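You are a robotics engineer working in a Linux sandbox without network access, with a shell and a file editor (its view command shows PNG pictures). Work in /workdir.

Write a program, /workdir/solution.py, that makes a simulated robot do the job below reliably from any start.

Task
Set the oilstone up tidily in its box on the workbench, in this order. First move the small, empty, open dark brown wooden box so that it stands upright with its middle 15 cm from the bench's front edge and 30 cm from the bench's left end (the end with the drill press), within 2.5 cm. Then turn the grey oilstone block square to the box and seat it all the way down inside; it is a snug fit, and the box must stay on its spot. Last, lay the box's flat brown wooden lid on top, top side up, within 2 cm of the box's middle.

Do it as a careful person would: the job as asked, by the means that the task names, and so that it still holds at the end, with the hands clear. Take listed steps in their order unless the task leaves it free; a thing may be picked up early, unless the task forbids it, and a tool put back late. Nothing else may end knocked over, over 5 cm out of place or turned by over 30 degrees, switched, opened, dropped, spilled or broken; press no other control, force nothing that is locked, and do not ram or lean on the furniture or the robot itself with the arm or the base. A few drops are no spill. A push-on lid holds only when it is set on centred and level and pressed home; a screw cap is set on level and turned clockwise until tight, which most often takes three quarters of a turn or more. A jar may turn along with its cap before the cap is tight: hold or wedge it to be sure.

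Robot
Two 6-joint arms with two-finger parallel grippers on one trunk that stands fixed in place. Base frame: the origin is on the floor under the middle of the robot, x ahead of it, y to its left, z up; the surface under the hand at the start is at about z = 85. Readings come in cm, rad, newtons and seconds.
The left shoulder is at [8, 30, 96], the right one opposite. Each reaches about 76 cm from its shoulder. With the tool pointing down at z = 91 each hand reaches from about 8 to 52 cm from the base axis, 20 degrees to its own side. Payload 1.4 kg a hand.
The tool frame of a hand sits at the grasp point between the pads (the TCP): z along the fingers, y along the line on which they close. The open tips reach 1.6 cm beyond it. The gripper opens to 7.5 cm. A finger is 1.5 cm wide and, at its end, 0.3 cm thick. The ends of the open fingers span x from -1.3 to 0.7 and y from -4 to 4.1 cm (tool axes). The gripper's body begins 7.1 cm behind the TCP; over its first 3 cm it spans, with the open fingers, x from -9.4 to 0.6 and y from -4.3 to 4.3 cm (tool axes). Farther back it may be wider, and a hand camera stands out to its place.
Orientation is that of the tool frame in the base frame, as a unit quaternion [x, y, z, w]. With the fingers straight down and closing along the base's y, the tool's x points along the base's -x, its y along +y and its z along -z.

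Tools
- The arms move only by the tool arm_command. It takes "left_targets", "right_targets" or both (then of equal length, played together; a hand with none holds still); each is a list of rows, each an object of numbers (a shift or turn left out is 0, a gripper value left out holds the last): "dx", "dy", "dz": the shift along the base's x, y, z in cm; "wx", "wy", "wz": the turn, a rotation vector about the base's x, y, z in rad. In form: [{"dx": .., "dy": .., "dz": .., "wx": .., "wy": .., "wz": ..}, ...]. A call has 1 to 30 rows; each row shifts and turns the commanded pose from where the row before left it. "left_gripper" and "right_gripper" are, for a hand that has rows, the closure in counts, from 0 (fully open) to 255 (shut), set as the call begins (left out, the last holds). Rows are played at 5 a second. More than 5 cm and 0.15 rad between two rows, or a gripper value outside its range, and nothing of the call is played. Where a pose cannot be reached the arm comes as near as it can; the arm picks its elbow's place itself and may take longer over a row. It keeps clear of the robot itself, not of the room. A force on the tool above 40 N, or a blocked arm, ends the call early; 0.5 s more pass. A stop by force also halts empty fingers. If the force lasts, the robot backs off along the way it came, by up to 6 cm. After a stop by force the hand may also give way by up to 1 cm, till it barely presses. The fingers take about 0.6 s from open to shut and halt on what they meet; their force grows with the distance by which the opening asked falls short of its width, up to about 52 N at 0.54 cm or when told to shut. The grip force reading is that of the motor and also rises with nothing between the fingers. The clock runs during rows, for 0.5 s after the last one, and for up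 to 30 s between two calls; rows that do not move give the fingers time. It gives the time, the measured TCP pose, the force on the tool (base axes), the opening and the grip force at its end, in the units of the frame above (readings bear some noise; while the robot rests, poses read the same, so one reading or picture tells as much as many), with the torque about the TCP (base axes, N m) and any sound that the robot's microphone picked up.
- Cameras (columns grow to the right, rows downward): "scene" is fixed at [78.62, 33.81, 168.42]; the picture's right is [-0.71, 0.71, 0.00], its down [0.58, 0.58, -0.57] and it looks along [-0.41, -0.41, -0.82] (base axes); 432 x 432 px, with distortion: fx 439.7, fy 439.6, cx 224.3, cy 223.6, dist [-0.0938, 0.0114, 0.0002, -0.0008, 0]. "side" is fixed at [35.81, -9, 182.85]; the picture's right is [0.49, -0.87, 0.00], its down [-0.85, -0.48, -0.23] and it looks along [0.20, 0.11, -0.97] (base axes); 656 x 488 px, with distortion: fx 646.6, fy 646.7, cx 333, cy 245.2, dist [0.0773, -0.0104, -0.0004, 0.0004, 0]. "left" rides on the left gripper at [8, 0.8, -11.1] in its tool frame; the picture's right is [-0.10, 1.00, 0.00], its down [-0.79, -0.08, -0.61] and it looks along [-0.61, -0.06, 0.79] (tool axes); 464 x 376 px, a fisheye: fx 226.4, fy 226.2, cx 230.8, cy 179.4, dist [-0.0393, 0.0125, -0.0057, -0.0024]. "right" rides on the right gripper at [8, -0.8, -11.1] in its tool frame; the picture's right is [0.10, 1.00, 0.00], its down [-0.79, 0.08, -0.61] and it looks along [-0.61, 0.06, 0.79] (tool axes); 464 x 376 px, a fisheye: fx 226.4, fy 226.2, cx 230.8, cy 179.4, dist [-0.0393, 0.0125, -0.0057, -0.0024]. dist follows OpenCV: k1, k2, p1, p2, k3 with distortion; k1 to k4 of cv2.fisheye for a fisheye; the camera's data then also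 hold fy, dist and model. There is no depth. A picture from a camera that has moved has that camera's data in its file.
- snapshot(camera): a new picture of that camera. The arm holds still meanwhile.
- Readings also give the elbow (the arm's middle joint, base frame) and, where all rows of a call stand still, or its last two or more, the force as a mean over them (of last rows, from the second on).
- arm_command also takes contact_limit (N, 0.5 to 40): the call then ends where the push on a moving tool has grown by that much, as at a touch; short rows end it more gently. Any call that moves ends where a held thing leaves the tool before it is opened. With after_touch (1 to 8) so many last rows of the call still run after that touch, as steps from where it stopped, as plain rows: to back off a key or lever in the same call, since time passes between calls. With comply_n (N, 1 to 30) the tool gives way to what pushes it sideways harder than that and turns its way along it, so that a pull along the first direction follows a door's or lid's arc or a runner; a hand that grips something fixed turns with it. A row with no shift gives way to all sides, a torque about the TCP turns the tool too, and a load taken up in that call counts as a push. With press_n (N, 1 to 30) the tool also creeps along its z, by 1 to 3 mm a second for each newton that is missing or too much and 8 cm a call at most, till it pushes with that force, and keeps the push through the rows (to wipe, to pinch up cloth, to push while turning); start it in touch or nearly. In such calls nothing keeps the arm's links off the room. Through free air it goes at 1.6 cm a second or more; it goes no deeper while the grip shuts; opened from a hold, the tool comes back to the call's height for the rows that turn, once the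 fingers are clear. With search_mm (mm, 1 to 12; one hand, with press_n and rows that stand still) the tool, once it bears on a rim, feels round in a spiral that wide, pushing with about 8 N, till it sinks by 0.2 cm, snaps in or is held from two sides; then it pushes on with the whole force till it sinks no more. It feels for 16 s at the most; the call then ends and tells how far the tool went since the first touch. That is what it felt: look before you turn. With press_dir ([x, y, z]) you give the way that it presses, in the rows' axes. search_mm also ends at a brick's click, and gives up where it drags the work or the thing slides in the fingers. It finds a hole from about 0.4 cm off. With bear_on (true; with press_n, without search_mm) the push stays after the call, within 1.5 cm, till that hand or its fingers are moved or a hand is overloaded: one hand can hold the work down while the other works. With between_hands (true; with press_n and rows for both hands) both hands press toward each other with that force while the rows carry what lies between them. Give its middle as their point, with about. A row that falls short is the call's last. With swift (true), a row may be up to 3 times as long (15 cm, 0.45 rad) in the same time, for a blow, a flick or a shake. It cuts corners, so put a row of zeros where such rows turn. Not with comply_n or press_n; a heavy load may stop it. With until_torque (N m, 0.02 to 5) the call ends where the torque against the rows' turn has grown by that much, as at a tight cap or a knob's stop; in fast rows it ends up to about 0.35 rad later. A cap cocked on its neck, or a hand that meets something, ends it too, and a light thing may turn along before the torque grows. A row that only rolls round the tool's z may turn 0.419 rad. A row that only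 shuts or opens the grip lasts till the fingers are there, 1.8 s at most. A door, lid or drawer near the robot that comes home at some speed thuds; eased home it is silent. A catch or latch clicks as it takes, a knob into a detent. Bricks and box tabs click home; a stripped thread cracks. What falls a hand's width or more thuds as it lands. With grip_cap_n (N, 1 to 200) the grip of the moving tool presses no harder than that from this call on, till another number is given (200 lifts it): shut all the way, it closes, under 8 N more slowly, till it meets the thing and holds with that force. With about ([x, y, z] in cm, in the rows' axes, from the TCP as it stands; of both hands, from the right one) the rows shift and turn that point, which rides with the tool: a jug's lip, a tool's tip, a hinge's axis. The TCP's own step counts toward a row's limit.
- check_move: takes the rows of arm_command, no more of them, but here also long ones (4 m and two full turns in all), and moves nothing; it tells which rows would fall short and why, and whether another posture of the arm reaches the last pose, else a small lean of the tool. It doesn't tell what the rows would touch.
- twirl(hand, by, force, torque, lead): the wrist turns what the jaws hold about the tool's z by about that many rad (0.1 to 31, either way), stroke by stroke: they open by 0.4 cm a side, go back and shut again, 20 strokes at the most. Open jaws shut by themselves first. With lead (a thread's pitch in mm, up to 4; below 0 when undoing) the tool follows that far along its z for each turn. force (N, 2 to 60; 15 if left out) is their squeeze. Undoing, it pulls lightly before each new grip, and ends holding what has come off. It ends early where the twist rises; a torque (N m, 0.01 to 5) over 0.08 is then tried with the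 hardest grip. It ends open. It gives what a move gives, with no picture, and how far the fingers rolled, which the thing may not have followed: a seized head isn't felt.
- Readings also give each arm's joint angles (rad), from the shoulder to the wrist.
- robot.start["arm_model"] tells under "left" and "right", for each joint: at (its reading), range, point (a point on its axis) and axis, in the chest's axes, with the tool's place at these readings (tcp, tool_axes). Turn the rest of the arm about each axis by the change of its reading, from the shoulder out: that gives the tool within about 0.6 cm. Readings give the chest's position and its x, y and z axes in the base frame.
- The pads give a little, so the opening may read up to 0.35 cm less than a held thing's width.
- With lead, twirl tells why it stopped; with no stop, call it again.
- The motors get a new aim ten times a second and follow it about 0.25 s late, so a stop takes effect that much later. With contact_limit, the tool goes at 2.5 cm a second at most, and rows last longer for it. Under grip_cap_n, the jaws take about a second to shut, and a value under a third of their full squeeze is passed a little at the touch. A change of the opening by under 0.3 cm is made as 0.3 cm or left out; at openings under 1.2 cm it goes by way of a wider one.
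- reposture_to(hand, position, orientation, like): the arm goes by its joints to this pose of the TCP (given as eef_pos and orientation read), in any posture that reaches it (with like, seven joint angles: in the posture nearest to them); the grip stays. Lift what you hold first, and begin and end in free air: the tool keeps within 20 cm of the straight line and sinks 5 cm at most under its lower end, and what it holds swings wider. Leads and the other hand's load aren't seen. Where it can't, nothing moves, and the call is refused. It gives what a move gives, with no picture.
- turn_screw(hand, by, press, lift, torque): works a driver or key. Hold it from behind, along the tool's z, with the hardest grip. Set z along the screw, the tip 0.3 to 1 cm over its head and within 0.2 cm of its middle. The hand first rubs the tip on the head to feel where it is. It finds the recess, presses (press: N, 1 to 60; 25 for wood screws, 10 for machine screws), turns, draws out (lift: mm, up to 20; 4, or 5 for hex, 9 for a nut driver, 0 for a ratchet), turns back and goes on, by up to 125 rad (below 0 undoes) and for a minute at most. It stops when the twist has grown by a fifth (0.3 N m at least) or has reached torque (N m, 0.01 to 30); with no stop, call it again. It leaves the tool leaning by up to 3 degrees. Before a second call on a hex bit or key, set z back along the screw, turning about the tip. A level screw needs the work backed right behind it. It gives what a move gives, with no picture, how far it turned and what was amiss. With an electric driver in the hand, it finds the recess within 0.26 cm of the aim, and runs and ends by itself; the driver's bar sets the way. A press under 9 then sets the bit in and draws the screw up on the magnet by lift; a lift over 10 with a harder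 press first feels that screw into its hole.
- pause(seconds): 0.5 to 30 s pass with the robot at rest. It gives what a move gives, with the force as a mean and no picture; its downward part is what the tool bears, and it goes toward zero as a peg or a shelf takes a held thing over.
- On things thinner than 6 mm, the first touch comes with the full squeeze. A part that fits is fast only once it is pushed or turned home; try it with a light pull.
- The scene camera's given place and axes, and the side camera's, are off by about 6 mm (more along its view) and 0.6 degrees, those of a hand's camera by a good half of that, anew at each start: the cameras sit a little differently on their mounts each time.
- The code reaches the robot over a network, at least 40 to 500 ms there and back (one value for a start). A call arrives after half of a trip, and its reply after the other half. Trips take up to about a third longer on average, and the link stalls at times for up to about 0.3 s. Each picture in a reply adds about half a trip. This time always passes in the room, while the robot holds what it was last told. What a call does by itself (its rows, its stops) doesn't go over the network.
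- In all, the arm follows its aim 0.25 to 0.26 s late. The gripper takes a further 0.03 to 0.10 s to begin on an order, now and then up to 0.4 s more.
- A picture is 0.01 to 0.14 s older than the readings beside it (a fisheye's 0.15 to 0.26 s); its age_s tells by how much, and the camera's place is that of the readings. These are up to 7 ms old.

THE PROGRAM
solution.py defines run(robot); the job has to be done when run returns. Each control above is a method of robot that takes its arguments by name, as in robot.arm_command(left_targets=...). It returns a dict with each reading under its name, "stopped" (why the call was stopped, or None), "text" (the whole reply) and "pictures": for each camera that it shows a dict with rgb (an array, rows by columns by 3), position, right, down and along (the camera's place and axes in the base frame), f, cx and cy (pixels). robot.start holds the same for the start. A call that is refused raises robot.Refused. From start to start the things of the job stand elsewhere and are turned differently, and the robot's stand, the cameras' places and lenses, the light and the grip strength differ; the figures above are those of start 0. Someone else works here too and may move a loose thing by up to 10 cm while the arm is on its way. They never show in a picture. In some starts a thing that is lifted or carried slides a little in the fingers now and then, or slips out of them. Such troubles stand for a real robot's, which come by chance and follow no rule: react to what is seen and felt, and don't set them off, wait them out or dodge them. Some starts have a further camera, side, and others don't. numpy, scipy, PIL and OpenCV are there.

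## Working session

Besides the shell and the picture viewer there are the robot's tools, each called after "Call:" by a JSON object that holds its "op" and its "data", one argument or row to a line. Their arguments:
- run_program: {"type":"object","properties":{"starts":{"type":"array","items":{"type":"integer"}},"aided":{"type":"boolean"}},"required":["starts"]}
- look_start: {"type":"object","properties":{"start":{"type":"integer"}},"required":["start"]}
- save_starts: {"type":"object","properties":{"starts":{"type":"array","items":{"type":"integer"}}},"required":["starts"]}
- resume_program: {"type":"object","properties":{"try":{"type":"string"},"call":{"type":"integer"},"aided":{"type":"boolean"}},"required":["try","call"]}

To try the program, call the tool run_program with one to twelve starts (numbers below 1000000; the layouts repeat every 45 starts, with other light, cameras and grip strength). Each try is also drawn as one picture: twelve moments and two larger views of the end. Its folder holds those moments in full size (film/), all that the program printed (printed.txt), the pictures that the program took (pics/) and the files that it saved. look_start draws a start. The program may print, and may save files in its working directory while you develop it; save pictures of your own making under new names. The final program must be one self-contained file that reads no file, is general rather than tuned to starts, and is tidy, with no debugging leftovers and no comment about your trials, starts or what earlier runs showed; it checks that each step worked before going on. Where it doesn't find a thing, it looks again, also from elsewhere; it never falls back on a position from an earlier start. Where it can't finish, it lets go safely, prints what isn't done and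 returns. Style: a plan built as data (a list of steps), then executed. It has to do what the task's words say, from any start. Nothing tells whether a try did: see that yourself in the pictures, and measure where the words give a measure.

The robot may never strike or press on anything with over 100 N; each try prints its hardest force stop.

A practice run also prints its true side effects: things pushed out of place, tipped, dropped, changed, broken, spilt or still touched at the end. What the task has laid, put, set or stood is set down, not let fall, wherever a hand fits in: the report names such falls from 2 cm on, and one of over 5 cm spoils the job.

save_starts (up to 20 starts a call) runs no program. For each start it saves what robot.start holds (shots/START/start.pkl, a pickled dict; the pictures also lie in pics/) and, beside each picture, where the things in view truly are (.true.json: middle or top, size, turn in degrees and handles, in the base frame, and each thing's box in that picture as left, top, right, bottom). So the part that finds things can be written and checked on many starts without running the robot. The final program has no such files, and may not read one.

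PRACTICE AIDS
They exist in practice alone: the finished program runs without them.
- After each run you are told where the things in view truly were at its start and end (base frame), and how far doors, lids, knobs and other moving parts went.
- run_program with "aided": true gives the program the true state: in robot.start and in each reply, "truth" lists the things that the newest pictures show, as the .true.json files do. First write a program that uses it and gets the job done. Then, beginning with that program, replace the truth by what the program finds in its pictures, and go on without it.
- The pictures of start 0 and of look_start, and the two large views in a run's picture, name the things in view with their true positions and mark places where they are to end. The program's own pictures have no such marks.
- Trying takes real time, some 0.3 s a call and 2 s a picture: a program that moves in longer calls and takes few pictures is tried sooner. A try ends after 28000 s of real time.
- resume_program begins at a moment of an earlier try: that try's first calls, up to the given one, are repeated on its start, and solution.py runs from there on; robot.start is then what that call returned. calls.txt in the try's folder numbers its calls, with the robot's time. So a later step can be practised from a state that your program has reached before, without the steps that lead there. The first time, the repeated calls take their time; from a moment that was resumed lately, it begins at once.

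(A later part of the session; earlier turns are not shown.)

```bash
cd /workdir && ls -la . src dev runs && cat build.sh && wc -l src/* dev/*.py && cat src/a_head.py src/b_view.py
```

```text
.:
total 156
drwxr-xr-x  9 agent agent  4096 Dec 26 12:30 .
drwxr-xr-x 22 root  root   4096 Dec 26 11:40 ..
-rwxr-xr-x  1 agent agent   317 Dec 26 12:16 build.sh
-rw-r--r--  1 agent agent   898 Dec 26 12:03 dbg.py
drwxr-xr-x  2 agent agent  4096 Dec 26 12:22 dev
-rw-r--r--  1 agent agent  1082 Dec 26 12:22 ev.py
-rw-r--r--  1 agent agent  1561 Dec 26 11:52 kin.py
-rwxr-xr-x  1 agent agent   244 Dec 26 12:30 nt.sh
drwxr-xr-x  2 agent agent  4096 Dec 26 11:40 pics
drwxr-xr-x 15 agent agent  4096 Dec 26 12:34 runs
drwxr-xr-x 32 agent agent  4096 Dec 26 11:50 shots
-rw-r--r--  1 agent agent 57327 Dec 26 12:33 solution.py
drwxr-xr-x  2 agent agent  4096 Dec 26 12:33 src
drwxr-xr-x  3 agent agent  4096 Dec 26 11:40 start0
-rw-r--r--  1 agent agent  1502 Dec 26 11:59 t1.py
-rw-r--r--  1 agent agent  1965 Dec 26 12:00 t2.py
-rw-r--r--  1 agent agent  1172 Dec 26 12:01 t3.py
-rw-r--r--  1 agent agent  2024 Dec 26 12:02 t4.py
-rw-r--r--  1 agent agent  1220 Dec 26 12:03 t5.py
-rw-r--r--  1 agent agent   619 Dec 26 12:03 t6.py
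-rw-r--r--  1 agent agent  1059 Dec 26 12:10 t7.py
-rw-r--r--  1 agent agent   725 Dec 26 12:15 t8.py
-rw-r--r--  1 agent agent  1253 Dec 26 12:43 t9.py
-rw-r--r--  1 agent agent   342 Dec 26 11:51 util.py
drwxr-xr-x  2 agent agent  4096 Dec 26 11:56 v

dev:
total 16
drwxr-xr-x 2 agent agent 4096 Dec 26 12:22 .
drwxr-xr-x 9 agent agent 4096 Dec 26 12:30 ..
-rw-r--r-- 1 agent agent 4762 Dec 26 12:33 z_dev.py

runs:
total 60
drwxr-xr-x 15 agent agent 4096 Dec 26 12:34 .
drwxr-xr-x  9 agent agent 4096 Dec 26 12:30 ..
drwxr-xr-x  4 agent agent 4096 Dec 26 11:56 003_start0
drwxr-xr-x  4 agent agent 4096 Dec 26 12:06 004_start1
drwxr-xr-x  4 agent agent 4096 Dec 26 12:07 004_start2
drwxr-xr-x  4 agent agent 4096 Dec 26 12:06 004_start3
drwxr-xr-x  4 agent agent 4096 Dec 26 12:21 005_start6
drwxr-xr-x  4 agent agent 4096 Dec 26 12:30 006_start12
drwxr-xr-x  4 agent agent 4096 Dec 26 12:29 006_start7
drwxr-xr-x  4 agent agent 4096 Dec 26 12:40 007_start0
drwxr-xr-x  4 agent agent 4096 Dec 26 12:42 007_start1
drwxr-xr-x  4 agent agent 4096 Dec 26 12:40 007_start2
drwxr-xr-x  4 agent agent 4096 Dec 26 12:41 007_start3
drwxr-xr-x  4 agent agent 4096 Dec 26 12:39 007_start4
drwxr-xr-x  4 agent agent 4096 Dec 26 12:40 007_start5

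src:
total 72
drwxr-xr-x 2 agent agent  4096 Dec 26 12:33 .
drwxr-xr-x 9 agent agent  4096 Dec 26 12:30 ..
-rw-r--r-- 1 agent agent  2807 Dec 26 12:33 a_head.py
-rw-r--r-- 1 agent agent  3530 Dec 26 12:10 b_view.py
-rw-r--r-- 1 agent agent 10960 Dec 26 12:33 c_fit.py
-rw-r--r-- 1 agent agent  5566 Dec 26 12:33 d_map.py
-rw-r--r-- 1 agent agent 11659 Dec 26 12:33 e_arm.py
-rw-r--r-- 1 agent agent  4229 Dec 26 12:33 f_plan.py
-rw-r--r-- 1 agent agent  3280 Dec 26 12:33 g_bench.py
-rw-r--r-- 1 agent agent 10520 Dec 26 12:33 h_job.py
#!/bin/bash
# build.sh final | dev [log.pkl call]
cd /workdir
cat src/[a-h]_*.py > solution.py
if [ "$1" = dev ]; then
  cat dev/z_dev.py >> solution.py
  if [ -n "$2" ]; then echo "RESUME = ('$2', $3)" >> solution.py; else echo "RESUME = None" >> solution.py; fi
fi
python3 -c "import solution" && wc -l solution.py
   94 src/a_head.py
   73 src/b_view.py
  210 src/c_fit.py
   99 src/d_map.py
  237 src/e_arm.py
   96 src/f_plan.py
   73 src/g_bench.py
  232 src/h_job.py
   89 dev/z_dev.py
 1203 total
"""Set the oilstone up in its box: the box onto its spot, the stone into the box, the lid on top.

The fixed cameras give a rough map of the bench. Near a part, its wire model is fitted to the picture
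of the hand's camera, which gives the part's place and also how far the hand truly leans and sags.
Lengths are in cm and angles in rad, in the robot's base frame.
"""
from collections import namedtuple
from itertools import product

import cv2
import numpy as np
from scipy import ndimage
from scipy.spatial.transform import Rotation

DEG = np.pi / 180
BENCH_Z = 85.0
FROM_FRONT, FROM_LEFT = 15.0, 30.0
SIZE = {"box": (6.0, 6.4, 2.7), "stone": (4.8, 5.2, 2.6), "lid": (6.1, 6.5, 1.1),
        "filled": (6.0, 6.4, 3.1), "closed": (6.1, 6.5, 3.8)}
WALL = 0.5
OPENING = 7.5
FINGER_BACK = ((0.2, 1.21), (0.43, 0.11), (0.58, -0.99), (1.0, -2.19), (1.58, -3.49), (2.09, -4.79))
FINGER_FAR_EDGE = ((-1.39, 0.61), (-2.22, -0.59), (-3.01, -1.89), (-3.88, -3.19))
HANDS = ("left", "right")
UP = np.array([0.0, 0.0, 1.0])


class Setback(Exception):
    """A step went wrong in a way that a fresh look and another attempt may put right."""


# ---------------------------------------------------------------- poses

def rotation(vector):
    return Rotation.from_rotvec(vector).as_matrix()


def rotvec(matrix):
    return Rotation.from_matrix(matrix).as_rotvec()


def wrap(angle, period=2 * np.pi):
    return (angle + period / 2) % period - period / 2


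class Pose:
    """A rigid placement. A part's frame lies in the middle of its underside, x along its short side."""

    def __init__(self, p=(0, 0, 0), R=None):
        self.p = np.array(p, float)
        self.R = np.eye(3) if R is None else np.array(R, float)

    @staticmethod
    def flat(x, y, yaw, z=BENCH_Z):
        return Pose((x, y, z), rotation(yaw * UP))

    def __matmul__(self, other):
        return Pose(self.p + self.R @ other.p, self.R @ other.R)

    def inverse(self):
        return Pose(-self.R.T @ self.p, self.R.T)

    def apply(self, points):
        return np.asarray(points) @ self.R.T + self.p

    def moved(self, shift, turn=(0, 0, 0)):
        return Pose(self.p + shift, rotation(turn) @ self.R)

    def raised(self, height):
        return self.moved(height * UP)

    def spun(self, angle):
        return Pose(self.p, self.R @ rotation(angle * UP))

    def toward(self, other, share):
        return self.moved(share * (other.p - self.p), share * rotvec(other.R @ self.R.T))

    @property
    def xy(self):
        return self.p[:2]

    @property
    def yaw(self):
        return np.arctan2(self.R[1, 0] - self.R[0, 1], self.R[0, 0] + self.R[1, 1])

    @property
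    def lean(self):
        return np.arccos(np.clip(self.R[2, 2], -1, 1))


def distance(a, b):
    return float(np.linalg.norm(np.asarray(a) - b))


# ---------------------------------------------------------------- pictures

class View:
    """A picture with its camera's lens and pose."""

    def __init__(self, picture):
        axes = np.column_stack([picture["right"], picture["down"], picture["along"]])
        self.pose = Pose(picture["position"], Rotation.from_matrix(axes).as_matrix())
        self.focal = np.array([picture["f"], picture.get("fy", picture["f"])])
        self.centre = np.array([picture["cx"], picture["cy"]])
        self.dist = np.array(picture.get("dist", np.zeros(5)), float)
        self.fisheye = picture.get("model") == "fisheye"
        self.rgb = np.asarray(picture["rgb"], np.float32)
        self.covers = []
        self._gradients, self._edge_maps = {}, {}

    def project(self, points):
        """Pixels of points, and whether they lie within the picture."""
        x, y, z = np.moveaxis((np.asarray(points) - self.pose.p) @ self.pose.R, -1, 0)
        k = self.dist
        if self.fisheye:
            r = np.hypot(x, y) + 1e-9
            angle = np.arctan2(r, z)
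            a2 = np.minimum(angle, 1.2) ** 2
            scale = angle * (1 + a2 * (k[0] + a2 * (k[1] + a2 * (k[2] + a2 * k[3])))) / r
            u, v, ahead = x * scale, y * scale, angle < 1.04
        else:
            x, y = x / np.maximum(z, 1e-3), y / np.maximum(z, 1e-3)
            r2 = np.minimum(x * x + y * y, 1.5)
            scale = 1 + r2 * (k[0] + r2 * (k[1] + r2 * k[4]))
            u = x * scale + 2 * k[2] * x * y + k[3] * (r2 + 2 * x * x)
            v = y * scale + 2 * k[3] * x * y + k[2] * (r2 + 2 * y * y)
            ahead = r2 < 1.5
        pixels = np.stack([u, v], -1) * self.focal + self.centre
        limit = np.array(self.rgb.shape[1::-1]) - 3
        return pixels, ahead & ((pixels > 2) & (pixels < limit)).all(-1)

    def colours(self, points):
        pixels, inside = self.project(points)
        return sample(self.rgb, pixels), inside

    def gradients(self, blur):
        """The slopes of brightness and of two hues across and down the picture, relative to the local brightness."""
        if blur not in self._gradients:
            mix = np.array([[0.3, 0.59, 0.11], [1.1, -0.2, -0.9], [0.9, -1.4, 0.5]], np.float32)
            image = self.rgb @ mix.T
            level = cv2.GaussianBlur(image[..., 0], (0, 0), 6)[..., None] + 20
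            image = cv2.GaussianBlur(image, (0, 0), blur)
            self._gradients[blur] = [np.gradient(image, axis=a) / level for a in (1, 0)]
        return self._gradients[blur]

    def edge_maps(self, blur):
        """For eight directions, how clearly each pixel lies on an edge that faces that way."""
        if blur not in self._edge_maps:
            across, down = self.gradients(blur)
            maps = [saturated(0.7 * np.linalg.norm(across * np.cos(a) + down * np.sin(a), axis=-1))
                    for a in np.arange(8) * np.pi / 8]
            self._edge_maps[blur] = [np.float32(maps[k] - 0.5 * maps[k - 4]) for k in range(8)]
        return self._edge_maps[blur]


def saturated(strength):
    return strength ** 2 / (strength ** 2 + 0.03 ** 2)


def sample(image, pixels):
    """An image's values at any array of sub-pixel places."""
    flat = np.asarray(pixels, np.float32).reshape(-1, 2)
    padded = np.pad(flat, ((0, -len(flat) % 256), (0, 0))).reshape(-1, 256, 2)
    values = cv2.remap(image, padded, None, cv2.INTER_LINEAR, borderMode=cv2.BORDER_REPLICATE)
    return values.reshape(-1, image.shape[2])[:len(flat)].reshape(*np.shape(pixels)[:-1], -1)
```

```bash
cd /workdir && cat src/c_fit.py src/d_map.py
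```

```text
# ---------------------------------------------------------------- fitting wire models

Solid = namedtuple("Solid", "normals offsets")
Trace = namedtuple("Trace", "index pixels normals expected")
Fit = namedtuple("Fit", "pose score seen spread")


def block(low, high):
    return Solid(np.vstack([np.eye(3), -np.eye(3)]), np.r_[high, -np.asarray(low)])


def padded(solid, margin):
    return Solid(solid.normals, solid.offsets + margin)


def hidden(points, eye, covers):
    """Which points lie, for the eye, behind any of the covers, which are pairs of a pose and a convex solid."""
    result = np.zeros(points.shape[:-1], bool)
    for pose, solid in covers:
        normals = solid.normals @ pose.R.T
        room = solid.offsets - (points - pose.p) @ normals.T
        rate = (eye - points) @ normals.T
        cut = room / np.where(np.abs(rate) < 1e-9, 1e-9, rate)
        enter = np.where(rate < -1e-9, cut, 0).max(-1)
        leave = np.where(rate < -1e-9, 1, cut).min(-1)
        result |= np.maximum(enter, 0) < np.minimum(leave, 1)
    return result


class Wire:
    """A thing's edges in short pieces.

    An edge is given by its two ends, the normals of its two faces and its sort: "outer", "inner" or "hollow".
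    """

    def __init__(self, edges, solids):
        self.solids = solids
        points, faces, sorts = [], [], []
        for start, end, first, second, sort in edges:
            count = max(1, round(distance(start, end) / 1.3))
            steps = np.linspace(0.06, 0.94, 5 * count).reshape(count, 5, 1)
            points += list(start + steps * (np.asarray(end) - start))
            faces += [(first, second)] * count
            sorts += [sort] * count
        self.points, self.faces, self.sorts = np.array(points), np.array(faces, float), np.array(sorts)

    def trace(self, view, pose, with_covers=True):
        """The pieces in sight: their pixels, their normals in the picture and the change of colour due across them."""
        points, faces = pose.apply(self.points), self.faces @ pose.R.T
        middles, eye = points[:, 2], view.pose.p
        rays = (eye - middles) / np.linalg.norm(eye - middles, axis=1, keepdims=True)
        facing = np.einsum("nfi,ni->nf", faces, rays)
        pixels, inside = view.project(points)
        covers = [(pose, solid) for solid in self.solids]
        lifted = points[:, ::2] + 0.02 * faces.sum(1)[:, None]
        shown = inside.all(1) & ~hidden(lifted, eye, covers).any(1) & (facing > 0).any(1)
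        if with_covers:
            shown &= ~hidden(lifted, eye, view.covers).any(1)
        along = pixels[:, -1] - pixels[:, 0]
        length = np.linalg.norm(along, axis=1, keepdims=True) + 1e-9
        normals = along[:, ::-1] * (1, -1) / length
        outward = np.sign(((view.project(middles + 0.05 * faces.sum(1))[0] - pixels[:, 2]) * normals).sum(1))
        inward = np.where(self.sorts == "hollow", 0.05, -0.05)[:, None] * faces[:, 1]
        first_side = np.sign(((view.project(middles + inward)[0] - pixels[:, 2]) * normals).sum(1))
        crease = (facing > 0).all(1)
        expected = np.where(crease[:, None], np.outer(first_side * (faces[:, 0, 2] > 0.8), (1, 0, 0)),
                            np.outer(outward * (self.sorts == "outer"), (1, 1, 0)))
        index = np.flatnonzero(shown & (length[:, 0] > 1.5))
        return Trace(index, pixels[index], normals[index], expected[index])


def part_shape(kind, base=0.0):
    """The edges and solids of a part whose underside lies at height base."""
    bevel = 0.0 if kind == "stone" else 0.03
    a, b = SIZE[kind][0] / 2 - bevel, SIZE[kind][1] / 2 - bevel
    foot, top, wall = base + bevel, base + SIZE[kind][2] - bevel, WALL - 2 * bevel

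    def ring(inset, z, face, sort):
        sign = 1 if sort == "outer" else -1
        for side in (1, -1):
            x, y = side * (a - inset), side * (b - inset)
            yield (x, -y, z), (x, y, z), face, (sign * side, 0, 0), sort
            yield (-x, y, z), (x, y, z), face, (0, sign * side, 0), sort

    edges = [*ring(0, top, UP, "outer"), *ring(0, foot, -UP, "outer")]
    edges += [((i * a, j * b, foot), (i * a, j * b, top), (i, 0, 0), (0, j, 0), "outer")
              for i, j in product((1, -1), repeat=2)]
    if kind != "box":
        return edges, [block((-a, -b, foot), (a, b, top))]
    edges += [*ring(wall, top, UP, "inner"), *ring(wall, WALL, UP, "hollow")]
    return edges, [block((-a, -b, foot), (a, b, WALL)),
                   block((-a, -b, foot), (wall - a, b, top)), block((a - wall, -b, foot), (a, b, top)),
                   block((-a, -b, foot), (a, wall - b, top)), block((-a, b - wall, foot), (a, b, top))]


def filled_box_shape():
    """The box with the stone seated in it."""
    (box_edges, box_solids), (stone_edges, stone_solids) = part_shape("box"), part_shape("stone", WALL)
    edges = [edge for edge in box_edges if edge[4] == "outer"]
    edges += [(*edge[:4], "inner") for edge in stone_edges[:4]]
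    return edges, box_solids + stone_solids


def open_fingers_wire(opening):
    """The outlines of the two fingers as a hand's camera sees them, in the tool frame."""
    edges = []
    for side in (1, -1):
        face = side * opening / 2
        back = [(0.7, face + side * thick, z) for thick, z in FINGER_BACK]
        far = [(x, face, z) for x, z in FINGER_FAR_EDGE]
        edges += [(a, b, (1, 0, 0), (0, side, 0), "outer") for a, b in zip(back, back[1:])]
        edges += [(a, b, (0, -side, 0), (-0.8, 0, 0.6), "outer") for a, b in zip(far, far[1:])]
        edges.append(((0.7, face - side * 0.05, 1.31), (0.7, face + side * 0.15, 1.31), (1, 0, 0), UP, "outer"))
    return Wire(edges, [])


def gripper_solids(opening):
    """Generous hulls of the two fingers and of the gripper's body, in the tool frame."""
    fingers = [Solid(np.array([(0, -side, 0), (1, 0, 0), (0, 0, 1), (0, 0, -1), (-1, 0, 0.65), (0, side, 0.32)]),
                     np.array([0.05 - opening / 2, 0.85, 1.75, 8.0, 2.0, opening / 2 + 0.75])) for side in (1, -1)]
    return fingers + [block((-9.4, -6, -20), (0.6, 6, -6.3))]


WIRES = {kind: Wire(*part_shape(kind)) for kind in ("box", "stone", "lid", "closed")}
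WIRES["filled"] = Wire(*filled_box_shape())


def spread_of(place, height, lean, yaw):
    """The covariance of a pose: of its shift, then of its turn."""
    return np.diag(np.square([place, place, height, lean, lean, yaw]))


def swing_about(pose, pivot, angle):
    """The covariance that a pose gets from an unknown turn about a point."""
    lever = np.vstack([np.cross(np.eye(3), pose.p - pivot).T, np.eye(3)])
    return angle ** 2 * lever @ lever.T


def edge_profiles(view, trace, offsets, blur):
    """For each piece, how much of an edge there is at these distances across it."""
    at = trace.pixels[:, None] + offsets[:, None, None] * trace.normals[:, None, None]
    slope = sum(sample(part, at).mean(2) * trace.normals[:, None, axis, None]
                for axis, part in enumerate(view.gradients(blur)))
    wrong_way = (slope * trace.expected[:, None]).sum(-1) < 0
    return np.linalg.norm(slope, axis=-1) * np.where(wrong_way, 0.4, 1.0)


def refine(view, wire, prior, spread, start=None, shift=None, widths=(3.0, 2.0, 1.3, 0.9, 0.7, 0.7)):
    """Pull a wire onto the picture's edges. With shift, it is first carried that many pixels across the picture."""
    pose, stiffness = start or prior, np.linalg.inv(spread)
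    information, score = stiffness, 0.0
    for width in ([None] if shift is not None else []) + list(widths):
        trace = wire.trace(view, pose)
        if len(trace.index) < 5:
            return Fit(pose, 0.0, 0, spread)
        local = wire.points[trace.index, 2]
        if width is None:
            peaks, worth = (trace.normals @ shift)[:, None], np.ones((len(local), 1))
        else:
            offsets = np.arange(-2.5 * width - 1, 2.5 * width + 1.01, 0.5)
            profile = edge_profiles(view, trace, offsets, 1.2 if width > 1.5 else 0.7)
            before, here, after = profile[:, :-2], profile[:, 1:-1], profile[:, 2:]
            peaks = offsets[1:-1] + 0.25 * (before - after) / np.minimum(before - 2 * here + after, -1e-9)
            worth = np.where((here >= before) & (here > after), saturated(here), 0)
            peaks = np.where(worth > 0, peaks, 0)
        for _ in range(3):
            points = pose.apply(local)
            pixels = view.project(points)[0]
            rate = np.stack([((view.project(points + step)[0] - pixels) * trace.normals).sum(1)
                             for step in 0.01 * np.eye(3)], 1) / 0.01
            jacobian = np.hstack([rate, np.cross(points - pose.p, rate)])
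            misses = peaks - ((pixels - trace.pixels[:, 2]) * trace.normals).sum(1)[:, None]
            match = worth if width is None else worth * np.exp(-0.5 * (misses / width) ** 2)
            weight = match * match / (match.sum(1, keepdims=True) + 0.02) / (0.5 * (width or 1.0)) ** 2
            strayed = np.r_[pose.p - prior.p, rotvec(pose.R @ prior.R.T)]
            information = stiffness + jacobian.T @ (weight.sum(1)[:, None] * jacobian)
            step = np.linalg.solve(information, jacobian.T @ (weight * misses).sum(1) - stiffness @ strayed)
            pose = pose.moved(step[:3], step[3:])
            score = match.max(1).sum() / (len(local) + 2)
    return Fit(pose, float(score), len(local), np.linalg.inv(information))


def search(view, wire, guesses, reach, keep=4):
    """Slide each guess, a pose with its covariance, over the picture by up to reach cm, and refine the best ones."""
    middle = guesses[0][0].p
    scale = view.focal[0] / distance(middle, view.pose.p)
    stride = 2 if scale > 8 else 1
    span = stride * int(np.ceil(reach * scale / stride))
    contrast = [np.pad(layer, span + 1) for layer in view.edge_maps(1.2 if stride == 1 else 1.6)]
    found = []
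    for pose, spread in guesses:
        trace = wire.trace(view, pose, with_covers=False)
        total = np.zeros((2 * span // stride + 1,) * 2, np.float32)
        bins = np.round(np.arctan2(trace.normals[:, 1], trace.normals[:, 0]) * 8 / np.pi).astype(int) % 8
        for k, piece in zip(bins, np.round(trace.pixels[:, 1::2]).astype(int) + 1):
            for u, v in piece:
                total += contrast[k][v:v + 2 * span + 1:stride, u:u + 2 * span + 1:stride]
        row, column = np.unravel_index(total.argmax(), total.shape)
        found.append((total.max() / (len(bins) + 2), pose, spread, np.array([column, row]) * stride - span))
    found.sort(key=lambda item: -item[0])
    fits = [refine(view, wire, pose, spread, shift=shift, widths=(2.0, 1.3, 0.9, 0.7, 0.7)[2 - stride:])
            for _, pose, spread, shift in found[:keep]]
    return max(fits, key=lambda fit: fit.score)


def best_way_round(view, wire, fit, spread):
    """A part is nearly square: try it a quarter turn round as well."""
    return max(fit, refine(view, wire, fit.pose.spun(np.pi / 2), spread), key=lambda way: way.score)


# ---------------------------------------------------------------- the bench from afar

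CELL = 0.25
GRID_X, GRID_Y = np.arange(20, 85, CELL), np.arange(-60, 62, CELL)


def tints(rgb):
    """Brightness, warmth (red over blue) and redness (red over green), as logarithms."""
    r, g, b = np.moveaxis(np.log(rgb + 4), -1, 0)
    return np.stack([g, r - b, r - g], -1)


class Overhead:
    """A view laid flat on the bench's plane."""

    def __init__(self, view):
        self.view = view
        x, y = np.meshgrid(GRID_X, GRID_Y, indexing="ij")
        points = np.stack([x, y, np.full_like(x, BENCH_Z)], -1)
        rgb, self.inside = view.colours(points)
        self.inside &= ~hidden(points, view.pose.p, view.covers)
        self.tints = tints(cv2.GaussianBlur(rgb, (0, 0), 0.8))
        lit = self.tints[self.inside & (self.tints[..., 0] > np.log(30))]
        self.wood = np.median(lit[lit[:, 1] >= np.percentile(lit[:, 1], 70)], 0) if len(lit) else np.zeros(3)
        self.paleness = np.clip((self.wood[1] - self.tints[..., 1]) / 0.35, -0.3, 1.2)

    def edge(self, origin, outward, length):
        """How far from origin, going outward, the bench's top ends; looked for over that length to either side.

        Gives the distance and how clear the edge is, or None.
        """
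        steps, sideways = np.arange(0, 50, CELL), np.arange(-length, length, 2 * CELL)
        xy = origin + steps[:, None, None] * outward + sideways[:, None] * outward[::-1] * (1, -1)
        cells = ((xy - (GRID_X[0], GRID_Y[0])) / CELL)[..., ::-1]
        layers = np.dstack([self.tints[..., 0] + 1.5 * self.tints[..., 1], self.paleness, self.inside])
        level, pale, inside = np.moveaxis(sample(np.float32(layers), cells), -1, 0)
        wooden, inside = pale < 0.6, inside > 0.99
        seen = inside[:-6] & inside[6:]
        drop = np.where(seen & wooden[:-6], level[1:-5] - level[5:-1], 0)
        count = np.maximum(seen.sum(1), 1)
        support, clearness = (drop > 0.15).sum(1) / count, np.clip(drop, 0, 0.8).sum(1) / count
        wood_beyond = np.array([(wooden & inside)[k + 20:k + 50].sum() / (inside[k + 20:k + 50].sum() + 30)
                                for k in range(len(drop))])
        good = (support > 0.55) & (count >= 8) & (wood_beyond < 0.5)
        peaks = np.flatnonzero(good & (clearness == ndimage.maximum_filter1d(clearness, 5)))
        if not len(peaks):
            return None
        near = slice(max(peaks[0] - 2, 0), peaks[0] + 3)
        return np.average(steps[3:-3][near], weights=clearness[near] ** 2), clearness[peaks[0]]

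    def front_edge(self):
        """A point on the bench's front edge and the direction into the bench, or None."""
        origin, found = np.array([65.0, 0.0]), []
        for angle in np.arange(-10, 10.1, 0.5) * DEG:
            inward = np.array([np.cos(angle), np.sin(angle)])
            edge = self.edge(origin, -inward, 25)
            if edge:
                found.append((edge[1], origin - edge[0] * inward, inward))
        best = max((clearness for clearness, _, _ in found), default=None)
        clear = [line for clearness, *line in found if clearness > 0.95 * best]
        return np.mean(clear, 0) if clear else None

    def corner(self, point, inward):
        """Where the front edge, given by a point and the direction into the bench, meets the left end, or None."""
        leftward = inward[::-1] * (-1, 1)
        edge = self.edge(point + 12 * inward + 10 * leftward, leftward, 11)
        return None if edge is None else point + (10 + edge[0]) * leftward

    def blobs(self, count):
        """The places where a patch of about a part's size stands out from the wood around it."""
        darkness = np.clip((self.wood[0] - self.tints[..., 0]) / 0.7, 0, 1)
        odd = np.where(self.inside, np.maximum(self.paleness, 0.6 * self.paleness + 0.6 * darkness), 0.5)
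        inner, near, wide = (cv2.blur(odd, (n, n)) for n in (15, 35, 51))
        stands_out = inner - (wide * 51 ** 2 - near * 35 ** 2) / (51 ** 2 - 35 ** 2)
        peaks = np.argwhere((stands_out == ndimage.maximum_filter(stands_out, 13)) & (stands_out > 0.2) & self.inside)
        peaks = sorted(peaks, key=lambda cell: -stands_out[tuple(cell)])
        return [(GRID_X[i], GRID_Y[j]) for i, j in peaks[:count]]

    def has_colour_of(self, kind, pose):
        patch = [(x, y, SIZE[kind][2]) for x, y in product(np.linspace(-1.6, 1.6, 5), repeat=2)]
        bright, warmth, redness = np.median(tints(self.view.colours(pose.apply(patch))[0]), 0) - self.wood
        if kind in ("stone", "filled"):
            return -1.0 < bright < 0.4 and warmth < -0.25 and redness < -0.11
        return -1.3 < bright < (0.0 if kind == "box" else 0.4) and warmth < -0.15 and -0.2 < redness < 0.08

    def candidates(self, kinds, spread):
        """All fits of these kinds of part to the blobs, as pairs of kind and fit, the best first."""
        fits, eye = [], self.view.pose.p
        for (x, y), kind in product(self.blobs(12), kinds):
            xy = np.array([x, y]) + (eye[:2] - (x, y)) * SIZE[kind][2] / 2 / (eye[2] - BENCH_Z)
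            if self.has_colour_of(kind, Pose.flat(*xy, 0)):
                guesses = [(Pose.flat(*xy, yaw), spread) for yaw in np.arange(0, 180, 7.5) * DEG]
                fit = search(self.view, WIRES[kind], guesses, 2.2, keep=2)
                fit = best_way_round(self.view, WIRES[kind], fit, spread)
                if self.has_colour_of(kind, fit.pose):
                    fits.append((kind, fit))
        return sorted(fits, key=lambda item: -item[1].score)
```

```bash
cd /workdir && cat src/e_arm.py src/f_plan.py
```

```text
# ---------------------------------------------------------------- the arms

Held = namedtuple("Held", "kind pose score")
TINY = 0.01 * DEG
JOINT_PLAY = np.array([0.003, 0.012, 0.007, 0.006, 0.004, 0.003])


def tool_axes(heading, tilt):
    """The orientation of a hand whose fingers lean from straight down toward the heading."""
    return rotation(heading * UP) @ rotation((0, np.pi - tilt, 0))


def forward_of(tool):
    """The level direction in which a hand faces, away from its camera."""
    ahead = np.cross(tool.R[:, 1], UP)
    return ahead / np.linalg.norm(ahead)


def short_of(tool, back, up):
    return tool.moved(up * UP - back * forward_of(tool))


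class Arm:
    """One arm, and what its camera has taught about how far the hand truly is from where it is read."""

    def __init__(self, robot, hand):
        self.robot, self.hand = robot, hand
        self.offset, self.slant, self.doubt = np.zeros(3), np.eye(3), 2.0
        self.held, self.play, self.play_used = None, JOINT_PLAY, np.zeros(6)
        self._measure_links(robot.start["arm_model"][hand], robot.start["chest position"])
        self._read(robot.start)
        self.parking = Pose((21.0, 1.1 * self.base[1], BENCH_Z + 15), tool_axes(0, 0))
        view = View(robot.start["pictures"][hand])
        self.mount = self.given_mount = self.reading.inverse() @ view.pose
        self.mount_score = 0.5
        self._find_mount(view)

    @property
    def pose(self):
        return Pose(self.reading.p + self.offset, self.slant @ self.reading.R)

    @property
    def load(self):
        """The pose of the part in the fingers."""
        return self.pose @ self.held.pose

    # reach

    def _measure_links(self, model, chest):
        self.base, shoulder, _, elbow, knuckle, pivot, roll = np.array(model["point"]) + chest
        tool = Pose(np.add(model["tcp"], chest), np.transpose(model["tool_axes"]))
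        wrist = roll + tool.R[:, 2] * ((pivot - roll) @ tool.R[:, 2])
        self.wrist, self.wrist_link = tool.inverse().apply(wrist), distance(wrist, knuckle)
        self.shoulder = np.array([distance(shoulder[:2], self.base[:2]), shoulder[2]])
        self.length = distance(shoulder, elbow) + distance(elbow, knuckle)
        self.turning = np.any(model["axis"], axis=1)
        self.hinges = np.add(model["point"], chest)[self.turning], np.array(model["axis"])[self.turning]
        self.zeros = np.array(model["at"])[self.turning]

    def _jacobian(self):
        link, columns = Pose(), []
        for point, axis, angle in zip(*self.hinges, self.joints - self.zeros):
            columns.append(np.r_[np.cross(link.R @ axis, self.reading.p - link.apply(point)), link.R @ axis])
            turn = rotation(axis * angle)
            link = link @ Pose(point - turn @ point, turn)
        return np.transpose(columns)

    def slack(self, tool):
        """How much farther the arm could stretch with its hand at this pose."""
        wrist = tool.apply(self.wrist)
        radius = distance(wrist[:2], self.base[:2])
        along = np.array([tool.R[:2, 2] @ (wrist - self.base)[:2] / radius, tool.R[2, 2]])
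        knuckle = (radius, wrist[2]) - self.wrist_link * along / np.linalg.norm(along)
        return self.length - distance(knuckle, self.shoulder)

    def twist(self, tool):
        """The angle between the way the hand faces and the way from the shoulder to it."""
        outward = (tool.p - self.base)[:2]
        return np.arccos(np.clip(forward_of(tool)[:2] @ outward / np.linalg.norm(outward), -1, 1))

    # moving

    def _read(self, reply):
        axes = Rotation.from_quat(reply[self.hand + "_orientation"]).as_matrix()
        self.reading = Pose(reply[self.hand + "_eef_pos"], axes)
        self.joints = np.array(reply[self.hand + "_joint angles"])[self.turning]
        self.opening = reply[self.hand + "_opening"]

    def _command(self, motions, **options):
        rows = [dict(zip(("dx", "dy", "dz", "wx", "wy", "wz"), map(float, motion))) for motion in motions]
        reply = self.robot.arm_command(**{self.hand + "_targets": rows}, **options)
        self._read(reply)
        if self.held and self.opening < min(SIZE[self.held.kind][:2]) - 0.8:
            kind, self.held = self.held.kind, None
            raise Setback(f"the {kind} has left the fingers")
        if reply["stopped"]:
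            raise Setback(f"the {self.hand} arm was stopped: {reply['stopped']}")

    def nudge(self, shift, turn=(0, 0, 0), stride=1.0, take_up=True):
        """Shift and turn the arm's aim, by about stride cm a row.

        Friction holds a joint that is to reverse until its aim has crossed a dead band. A first row takes that play
        up, and how far the joint then goes tells how wide the band is.
        """
        motion, jacobian, before = np.r_[shift, turn], self._jacobian(), self.joints
        rates = np.linalg.pinv(jacobian) @ motion
        extra = np.where(take_up & (np.abs(rates) > 0.002), self.play * np.sign(rates) - self.play_used, 0)
        length = max(np.linalg.norm(shift), 20 * np.linalg.norm(turn))
        count = int(np.clip(np.ceil(length / stride), 1, 28))
        self.doubt = min(self.doubt + 0.05 * length, 2.0)
        self._command([jacobian @ extra] + [motion / count] * count + [np.zeros(6)])
        if length < 2.5:
            overshoot = (self.joints - before - rates) * np.sign(rates) * (np.abs(extra) > 1.2 * self.play)
            self.play = np.clip(self.play - 0.3 * overshoot, 0.3 * JOINT_PLAY, 1.6 * JOINT_PLAY)
        rates = np.linalg.pinv(self._jacobian()) @ motion
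        self.play_used = np.clip(self.play_used + extra + rates, -self.play, self.play)

    def go(self, target, stride=1.0, within=None):
        """Move straight to a pose. With within, correct what is missed until the hand is that near."""
        for attempt in range(5):
            shift = target.p - self.pose.p
            turn = rotvec(self.slant.T @ target.R @ self.reading.R.T)
            miss = max(np.linalg.norm(shift), 8 * np.linalg.norm(turn))
            if attempt and (within is None or miss < within):
                return
            if attempt > 1 and miss > within + 0.8:
                raise Setback(f"the {self.hand} hand does not get where it should")
            self.nudge(shift, turn, stride)

    def rise(self, height):
        """Go up, and a little back, until the hand is at least that high over the bench."""
        missing = BENCH_Z + height - self.pose.p[2]
        if missing > 0:
            self.go(short_of(self.pose, 0.3 * missing, missing + 1), stride=2.0)

    def park(self):
        if distance(self.reading.p, self.parking.p) > 5:
            self.rise(11)
            self.offset, self.slant = np.zeros(3), np.eye(3)
            self.go(self.parking, stride=2.8, within=3.0)

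    def lower(self, most):
        """Go down in short steps until the hand no longer follows, then take the push off. Tells if it touched."""
        start, push = self.pose, 0.0
        while start.p[2] - self.pose.p[2] < most:
            before = self.pose.p
            self.nudge(np.r_[0.5 * (start.xy - before[:2]), -0.45], stride=0.3)
            sunk = before[2] - self.pose.p[2]
            push = push + 0.45 - sunk if sunk < 0.25 else 0.0
            if push > 0.7:
                self.nudge(push * UP, take_up=False)
                return True
        return False

    def open(self):
        self.held = None
        self._command(np.zeros((4, 6)), **{self.hand + "_gripper": 0})

    def shut(self):
        self._command(np.zeros((4, 6)), **{self.hand + "_gripper": 255})

    def hold(self, kind, part):
        """Take note of the part that the fingers have shut on, and so have centred and squared between them."""
        inside = self.pose.inverse() @ part
        axis = np.argmax(np.abs(inside.R[1]))
        squared = rotation(np.cross(inside.R[:, axis], (0, np.sign(inside.R[1, axis]), 0))) @ inside.R
        self.held = Held(kind, Pose(inside.p * (1, 0, 1), squared), None)

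    def bring(self, pose, **options):
        """Move the held part to a pose."""
        self.go(pose @ self.held.pose.inverse(), **options)

    # seeing

    def _find_mount(self, view):
        """The open fingers show where the camera truly sits on the hand."""
        tool = view.pose @ self.given_mount.inverse()
        spread = spread_of(0.4, 0.4, TINY, TINY) + swing_about(tool, view.pose.p, 0.35 * DEG)
        ray = (view.pose.p - tool.p) / distance(view.pose.p, tool.p)
        guesses = [(tool.moved(step * ray), spread) for step in np.linspace(-1.2, 1.2, 9)]
        fit = search(view, open_fingers_wire(self.opening), guesses, 1.0)
        if fit.score > self.mount_score:
            self.mount, self.mount_score = fit.pose.inverse() @ view.pose, fit.score

    def _follow_load(self, view):
        """Check how the held part lies in the fingers: it can slide along the pads and swing between them."""
        wire, load, axes = WIRES[self.held.kind], self.load, np.kron(np.eye(2), self.pose.R)

        def spread(slide, swing):
            return axes @ np.diag(np.square([slide, 0.1, slide, 0.7 * DEG, swing, 0.7 * DEG])) @ axes.T

        if self.held.score is None:
            fit = search(view, wire, [(load, spread(0.15, 1 * DEG))], 0.4)
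        else:
            fit = refine(view, wire, load, spread(0.03, 0.2 * DEG), widths=(0.9, 0.7))
            if fit.score > 0.7 * self.held.score:
                return
        if fit.score < 0.7 * (self.held.score or 0.6):
            guesses = [(load.moved(step * view.pose.R[:, 2], swing * self.pose.R[:, 1]), spread(0.4, 4 * DEG))
                       for step, swing in product((0, -0.6, 0.6), (0, -7 * DEG, 7 * DEG))]
            slid = search(view, wire, guesses, 1.2)
            fit = slid if slid.score > fit.score + 0.12 else fit
        if fit.score > 0.4:
            self.held = Held(self.held.kind, self.pose.inverse() @ fit.pose, fit.score)

    def look(self):
        """A picture from the hand's camera, placed where that is believed to be."""
        view = View(self.robot.snapshot(camera=self.hand)["pictures"][self.hand])
        self.reading = view.pose @ self.given_mount.inverse()
        if self.opening > OPENING - 0.2 and self.mount_score < 0.75:
            self._find_mount(view)
        view.pose = self.pose @ self.mount
        view.covers = [(self.pose, solid) for solid in gripper_solids(self.opening)]
        if self.held:
            self._follow_load(view)
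            view.covers += [(self.load, padded(solid, 0.1)) for solid in WIRES[self.held.kind].solids]
        return view

    def sight(self, view, kind, believed):
        """Find a part that stands level near where it is believed to be, and correct the hand's pose by it.

        Gives the part's pose, with the turn that it is seen to have, or None.
        """
        wire, tcp, doubt = WIRES[kind], self.pose.p, self.doubt
        ray = (believed.p - view.pose.p) / distance(believed.p, view.pose.p)
        spread = spread_of(doubt, 0.75 * doubt, TINY, 4 * DEG * doubt) + swing_about(believed, tcp, 2 * DEG * doubt)
        steps = np.linspace(-doubt, doubt, 1 + 2 * int(np.ceil(1.5 * doubt)))
        guesses = [(believed.moved(1.5 * far * ray, 4 * DEG * turn * UP), spread) for far, turn in product(steps, steps)]
        fit = search(view, wire, guesses, 2.25 * doubt)
        if fit.score < 0.45:
            return None
        level = rotation(np.cross(fit.pose.R[:, 2], UP))
        self.slant, self.doubt = level @ self.slant, 0.3
        self.offset += believed.p - tcp - level @ (fit.pose.p - tcp)
        return Pose(believed.p, rotation(Pose(R=level @ fit.pose.R).yaw * UP))


# ---------------------------------------------------------------- choosing grips

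Move = namedtuple("Move", "cost arm grip target")
TIP_HEIGHT = {"box": 1.25, "filled": 1.0, "stone": 1.35, "lid": 0.2}
TILTS = np.arange(10, 56, 5) * DEG
CAMERA_POINT, CAMERA_RADIUS = (8.0, 0.0, -11.1), 2.0
FINGER_POINTS = [(x, side * y, z) for side in (1, -1) for x, y, z in
                 ((0.7, 4.0, 1.6), (-0.6, 4.0, 1.6), (0.7, 4.4, -1.0), (-2.2, 4.2, -0.6), (0.7, 5.3, -3.5))]
ENTRY_LEAN = 8 * DEG
RIM = SIZE["box"][2]


def grips_on(kind):
    """The ways to hold a part, each a cost of its own and a pose of the hand in the part's frame."""
    for quarter, tilt, off_centre in product(range(4), TILTS, (0.0,) if kind == "stone" else (0.0, 1.5)):
        height = TIP_HEIGHT[kind] + 1.6 * np.cos(tilt) + 0.7 * np.sin(tilt)
        tool = short_of(Pose(height * UP, tool_axes(quarter * np.pi / 2, tilt)), 0.9 * np.sin(tilt) + off_centre, 0)
        if kind == "stone":
            yield ((tilt - 20 * DEG) / (14 * DEG)) ** 2, tool
        else:
            yield ((tilt - 15 * DEG) / (25 * DEG)) ** 2 + 1.5 * off_centre + 0.2 * (quarter % 2 == 0), tool


GRIPS = {kind: list(grips_on(kind)) for kind in TIP_HEIGHT}


def room_around(points, others):
    """How far each point is from the nearest of the other parts."""
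    room = np.full(len(points), 20.0)
    for kind, pose in others:
        half = np.array(SIZE[kind]) / 2
        outside = np.abs((points - pose.p) @ pose.R - half * UP) - half
        room = np.minimum(room, np.linalg.norm(np.maximum(outside, 0), axis=1) + np.minimum(outside.max(1), 0))
    return room


def room_for_hand(tool, others):
    points = tool.apply([CAMERA_POINT] + FINGER_POINTS)
    room = room_around(points, others)
    return min(min(room[0], points[0, 2] - BENCH_Z) - CAMERA_RADIUS, room[1:].min())


def room_for_part(kind, pose, others):
    shares = np.linspace(-0.5, 0.5, 5)
    return room_around(pose.apply(np.array(list(product(shares, shares, [0.05]))) * SIZE[kind]), others).min()


def effort(arm, tool, others):
    """How awkward a pose of the hand is, by the arm's reach and by the room around the fingers and the camera."""
    twist = arm.twist(tool)
    slack = arm.slack(tool) if twist < 80 * DEG else -1.0
    if slack < 0.3:
        return np.inf
    cramp = max(1.3 - room_for_hand(tool, others), 0)
    return (twist / (50 * DEG)) ** 2 + 0.4 * max(4.5 - slack, 0) ** 2 + 8 * cramp ** 2


def best_move(arms, kind, source, near_source, targets, near_target):
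    """The easiest way for one hand to take a part from source to one of the targets, each a cost and a pose."""
    best = Move(np.inf, None, None, None)
    for arm, (own, grip) in product(arms, GRIPS[kind]):
        picking = own + effort(arm, source @ grip, near_source) if own < best.cost else np.inf
        for extra, target in targets:
            if picking + extra < best.cost:
                cost = picking + extra + effort(arm, target @ grip, near_target)
                if cost < best.cost:
                    best = Move(cost, arm, grip, target)
    return best


def far_corner(base, box):
    """The signs, along the box's own axes, of its corner that is farthest from an arm's base."""
    return np.where((box.p - base) @ box.R < 0, -1.0, 1.0) * (1, 1, 0)


def stone_at_corner(box, corner, gap, height, lean=ENTRY_LEAN):
    """The stone leaning into a corner of the box: its low corner is gap from both walls and height over the rim."""
    axes = rotation(lean * np.cross(UP, corner))
    low_corner = corner * (np.array(SIZE["box"]) / 2 - WALL - gap) + (RIM + height) * UP
    return box @ Pose(low_corner - axes @ (corner * SIZE["stone"] / 2), axes)


def both_ways(pose):
    return [pose, pose.spun(np.pi)]


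def way_into(arms, kind, source, box, others):
    """The easiest move that takes the stone into the box or the lid onto it."""
    moves = []
    for arm in arms:
        targets = [(0, stone_at_corner(way, far_corner(arm.base, way), 0, 0) if kind == "stone" else way.raised(RIM))
                   for way in both_ways(box)]
        moves.append(best_move([arm], kind, source, others + [("filled", box)], targets, others))
    return min(moves, key=lambda move: move.cost)
```

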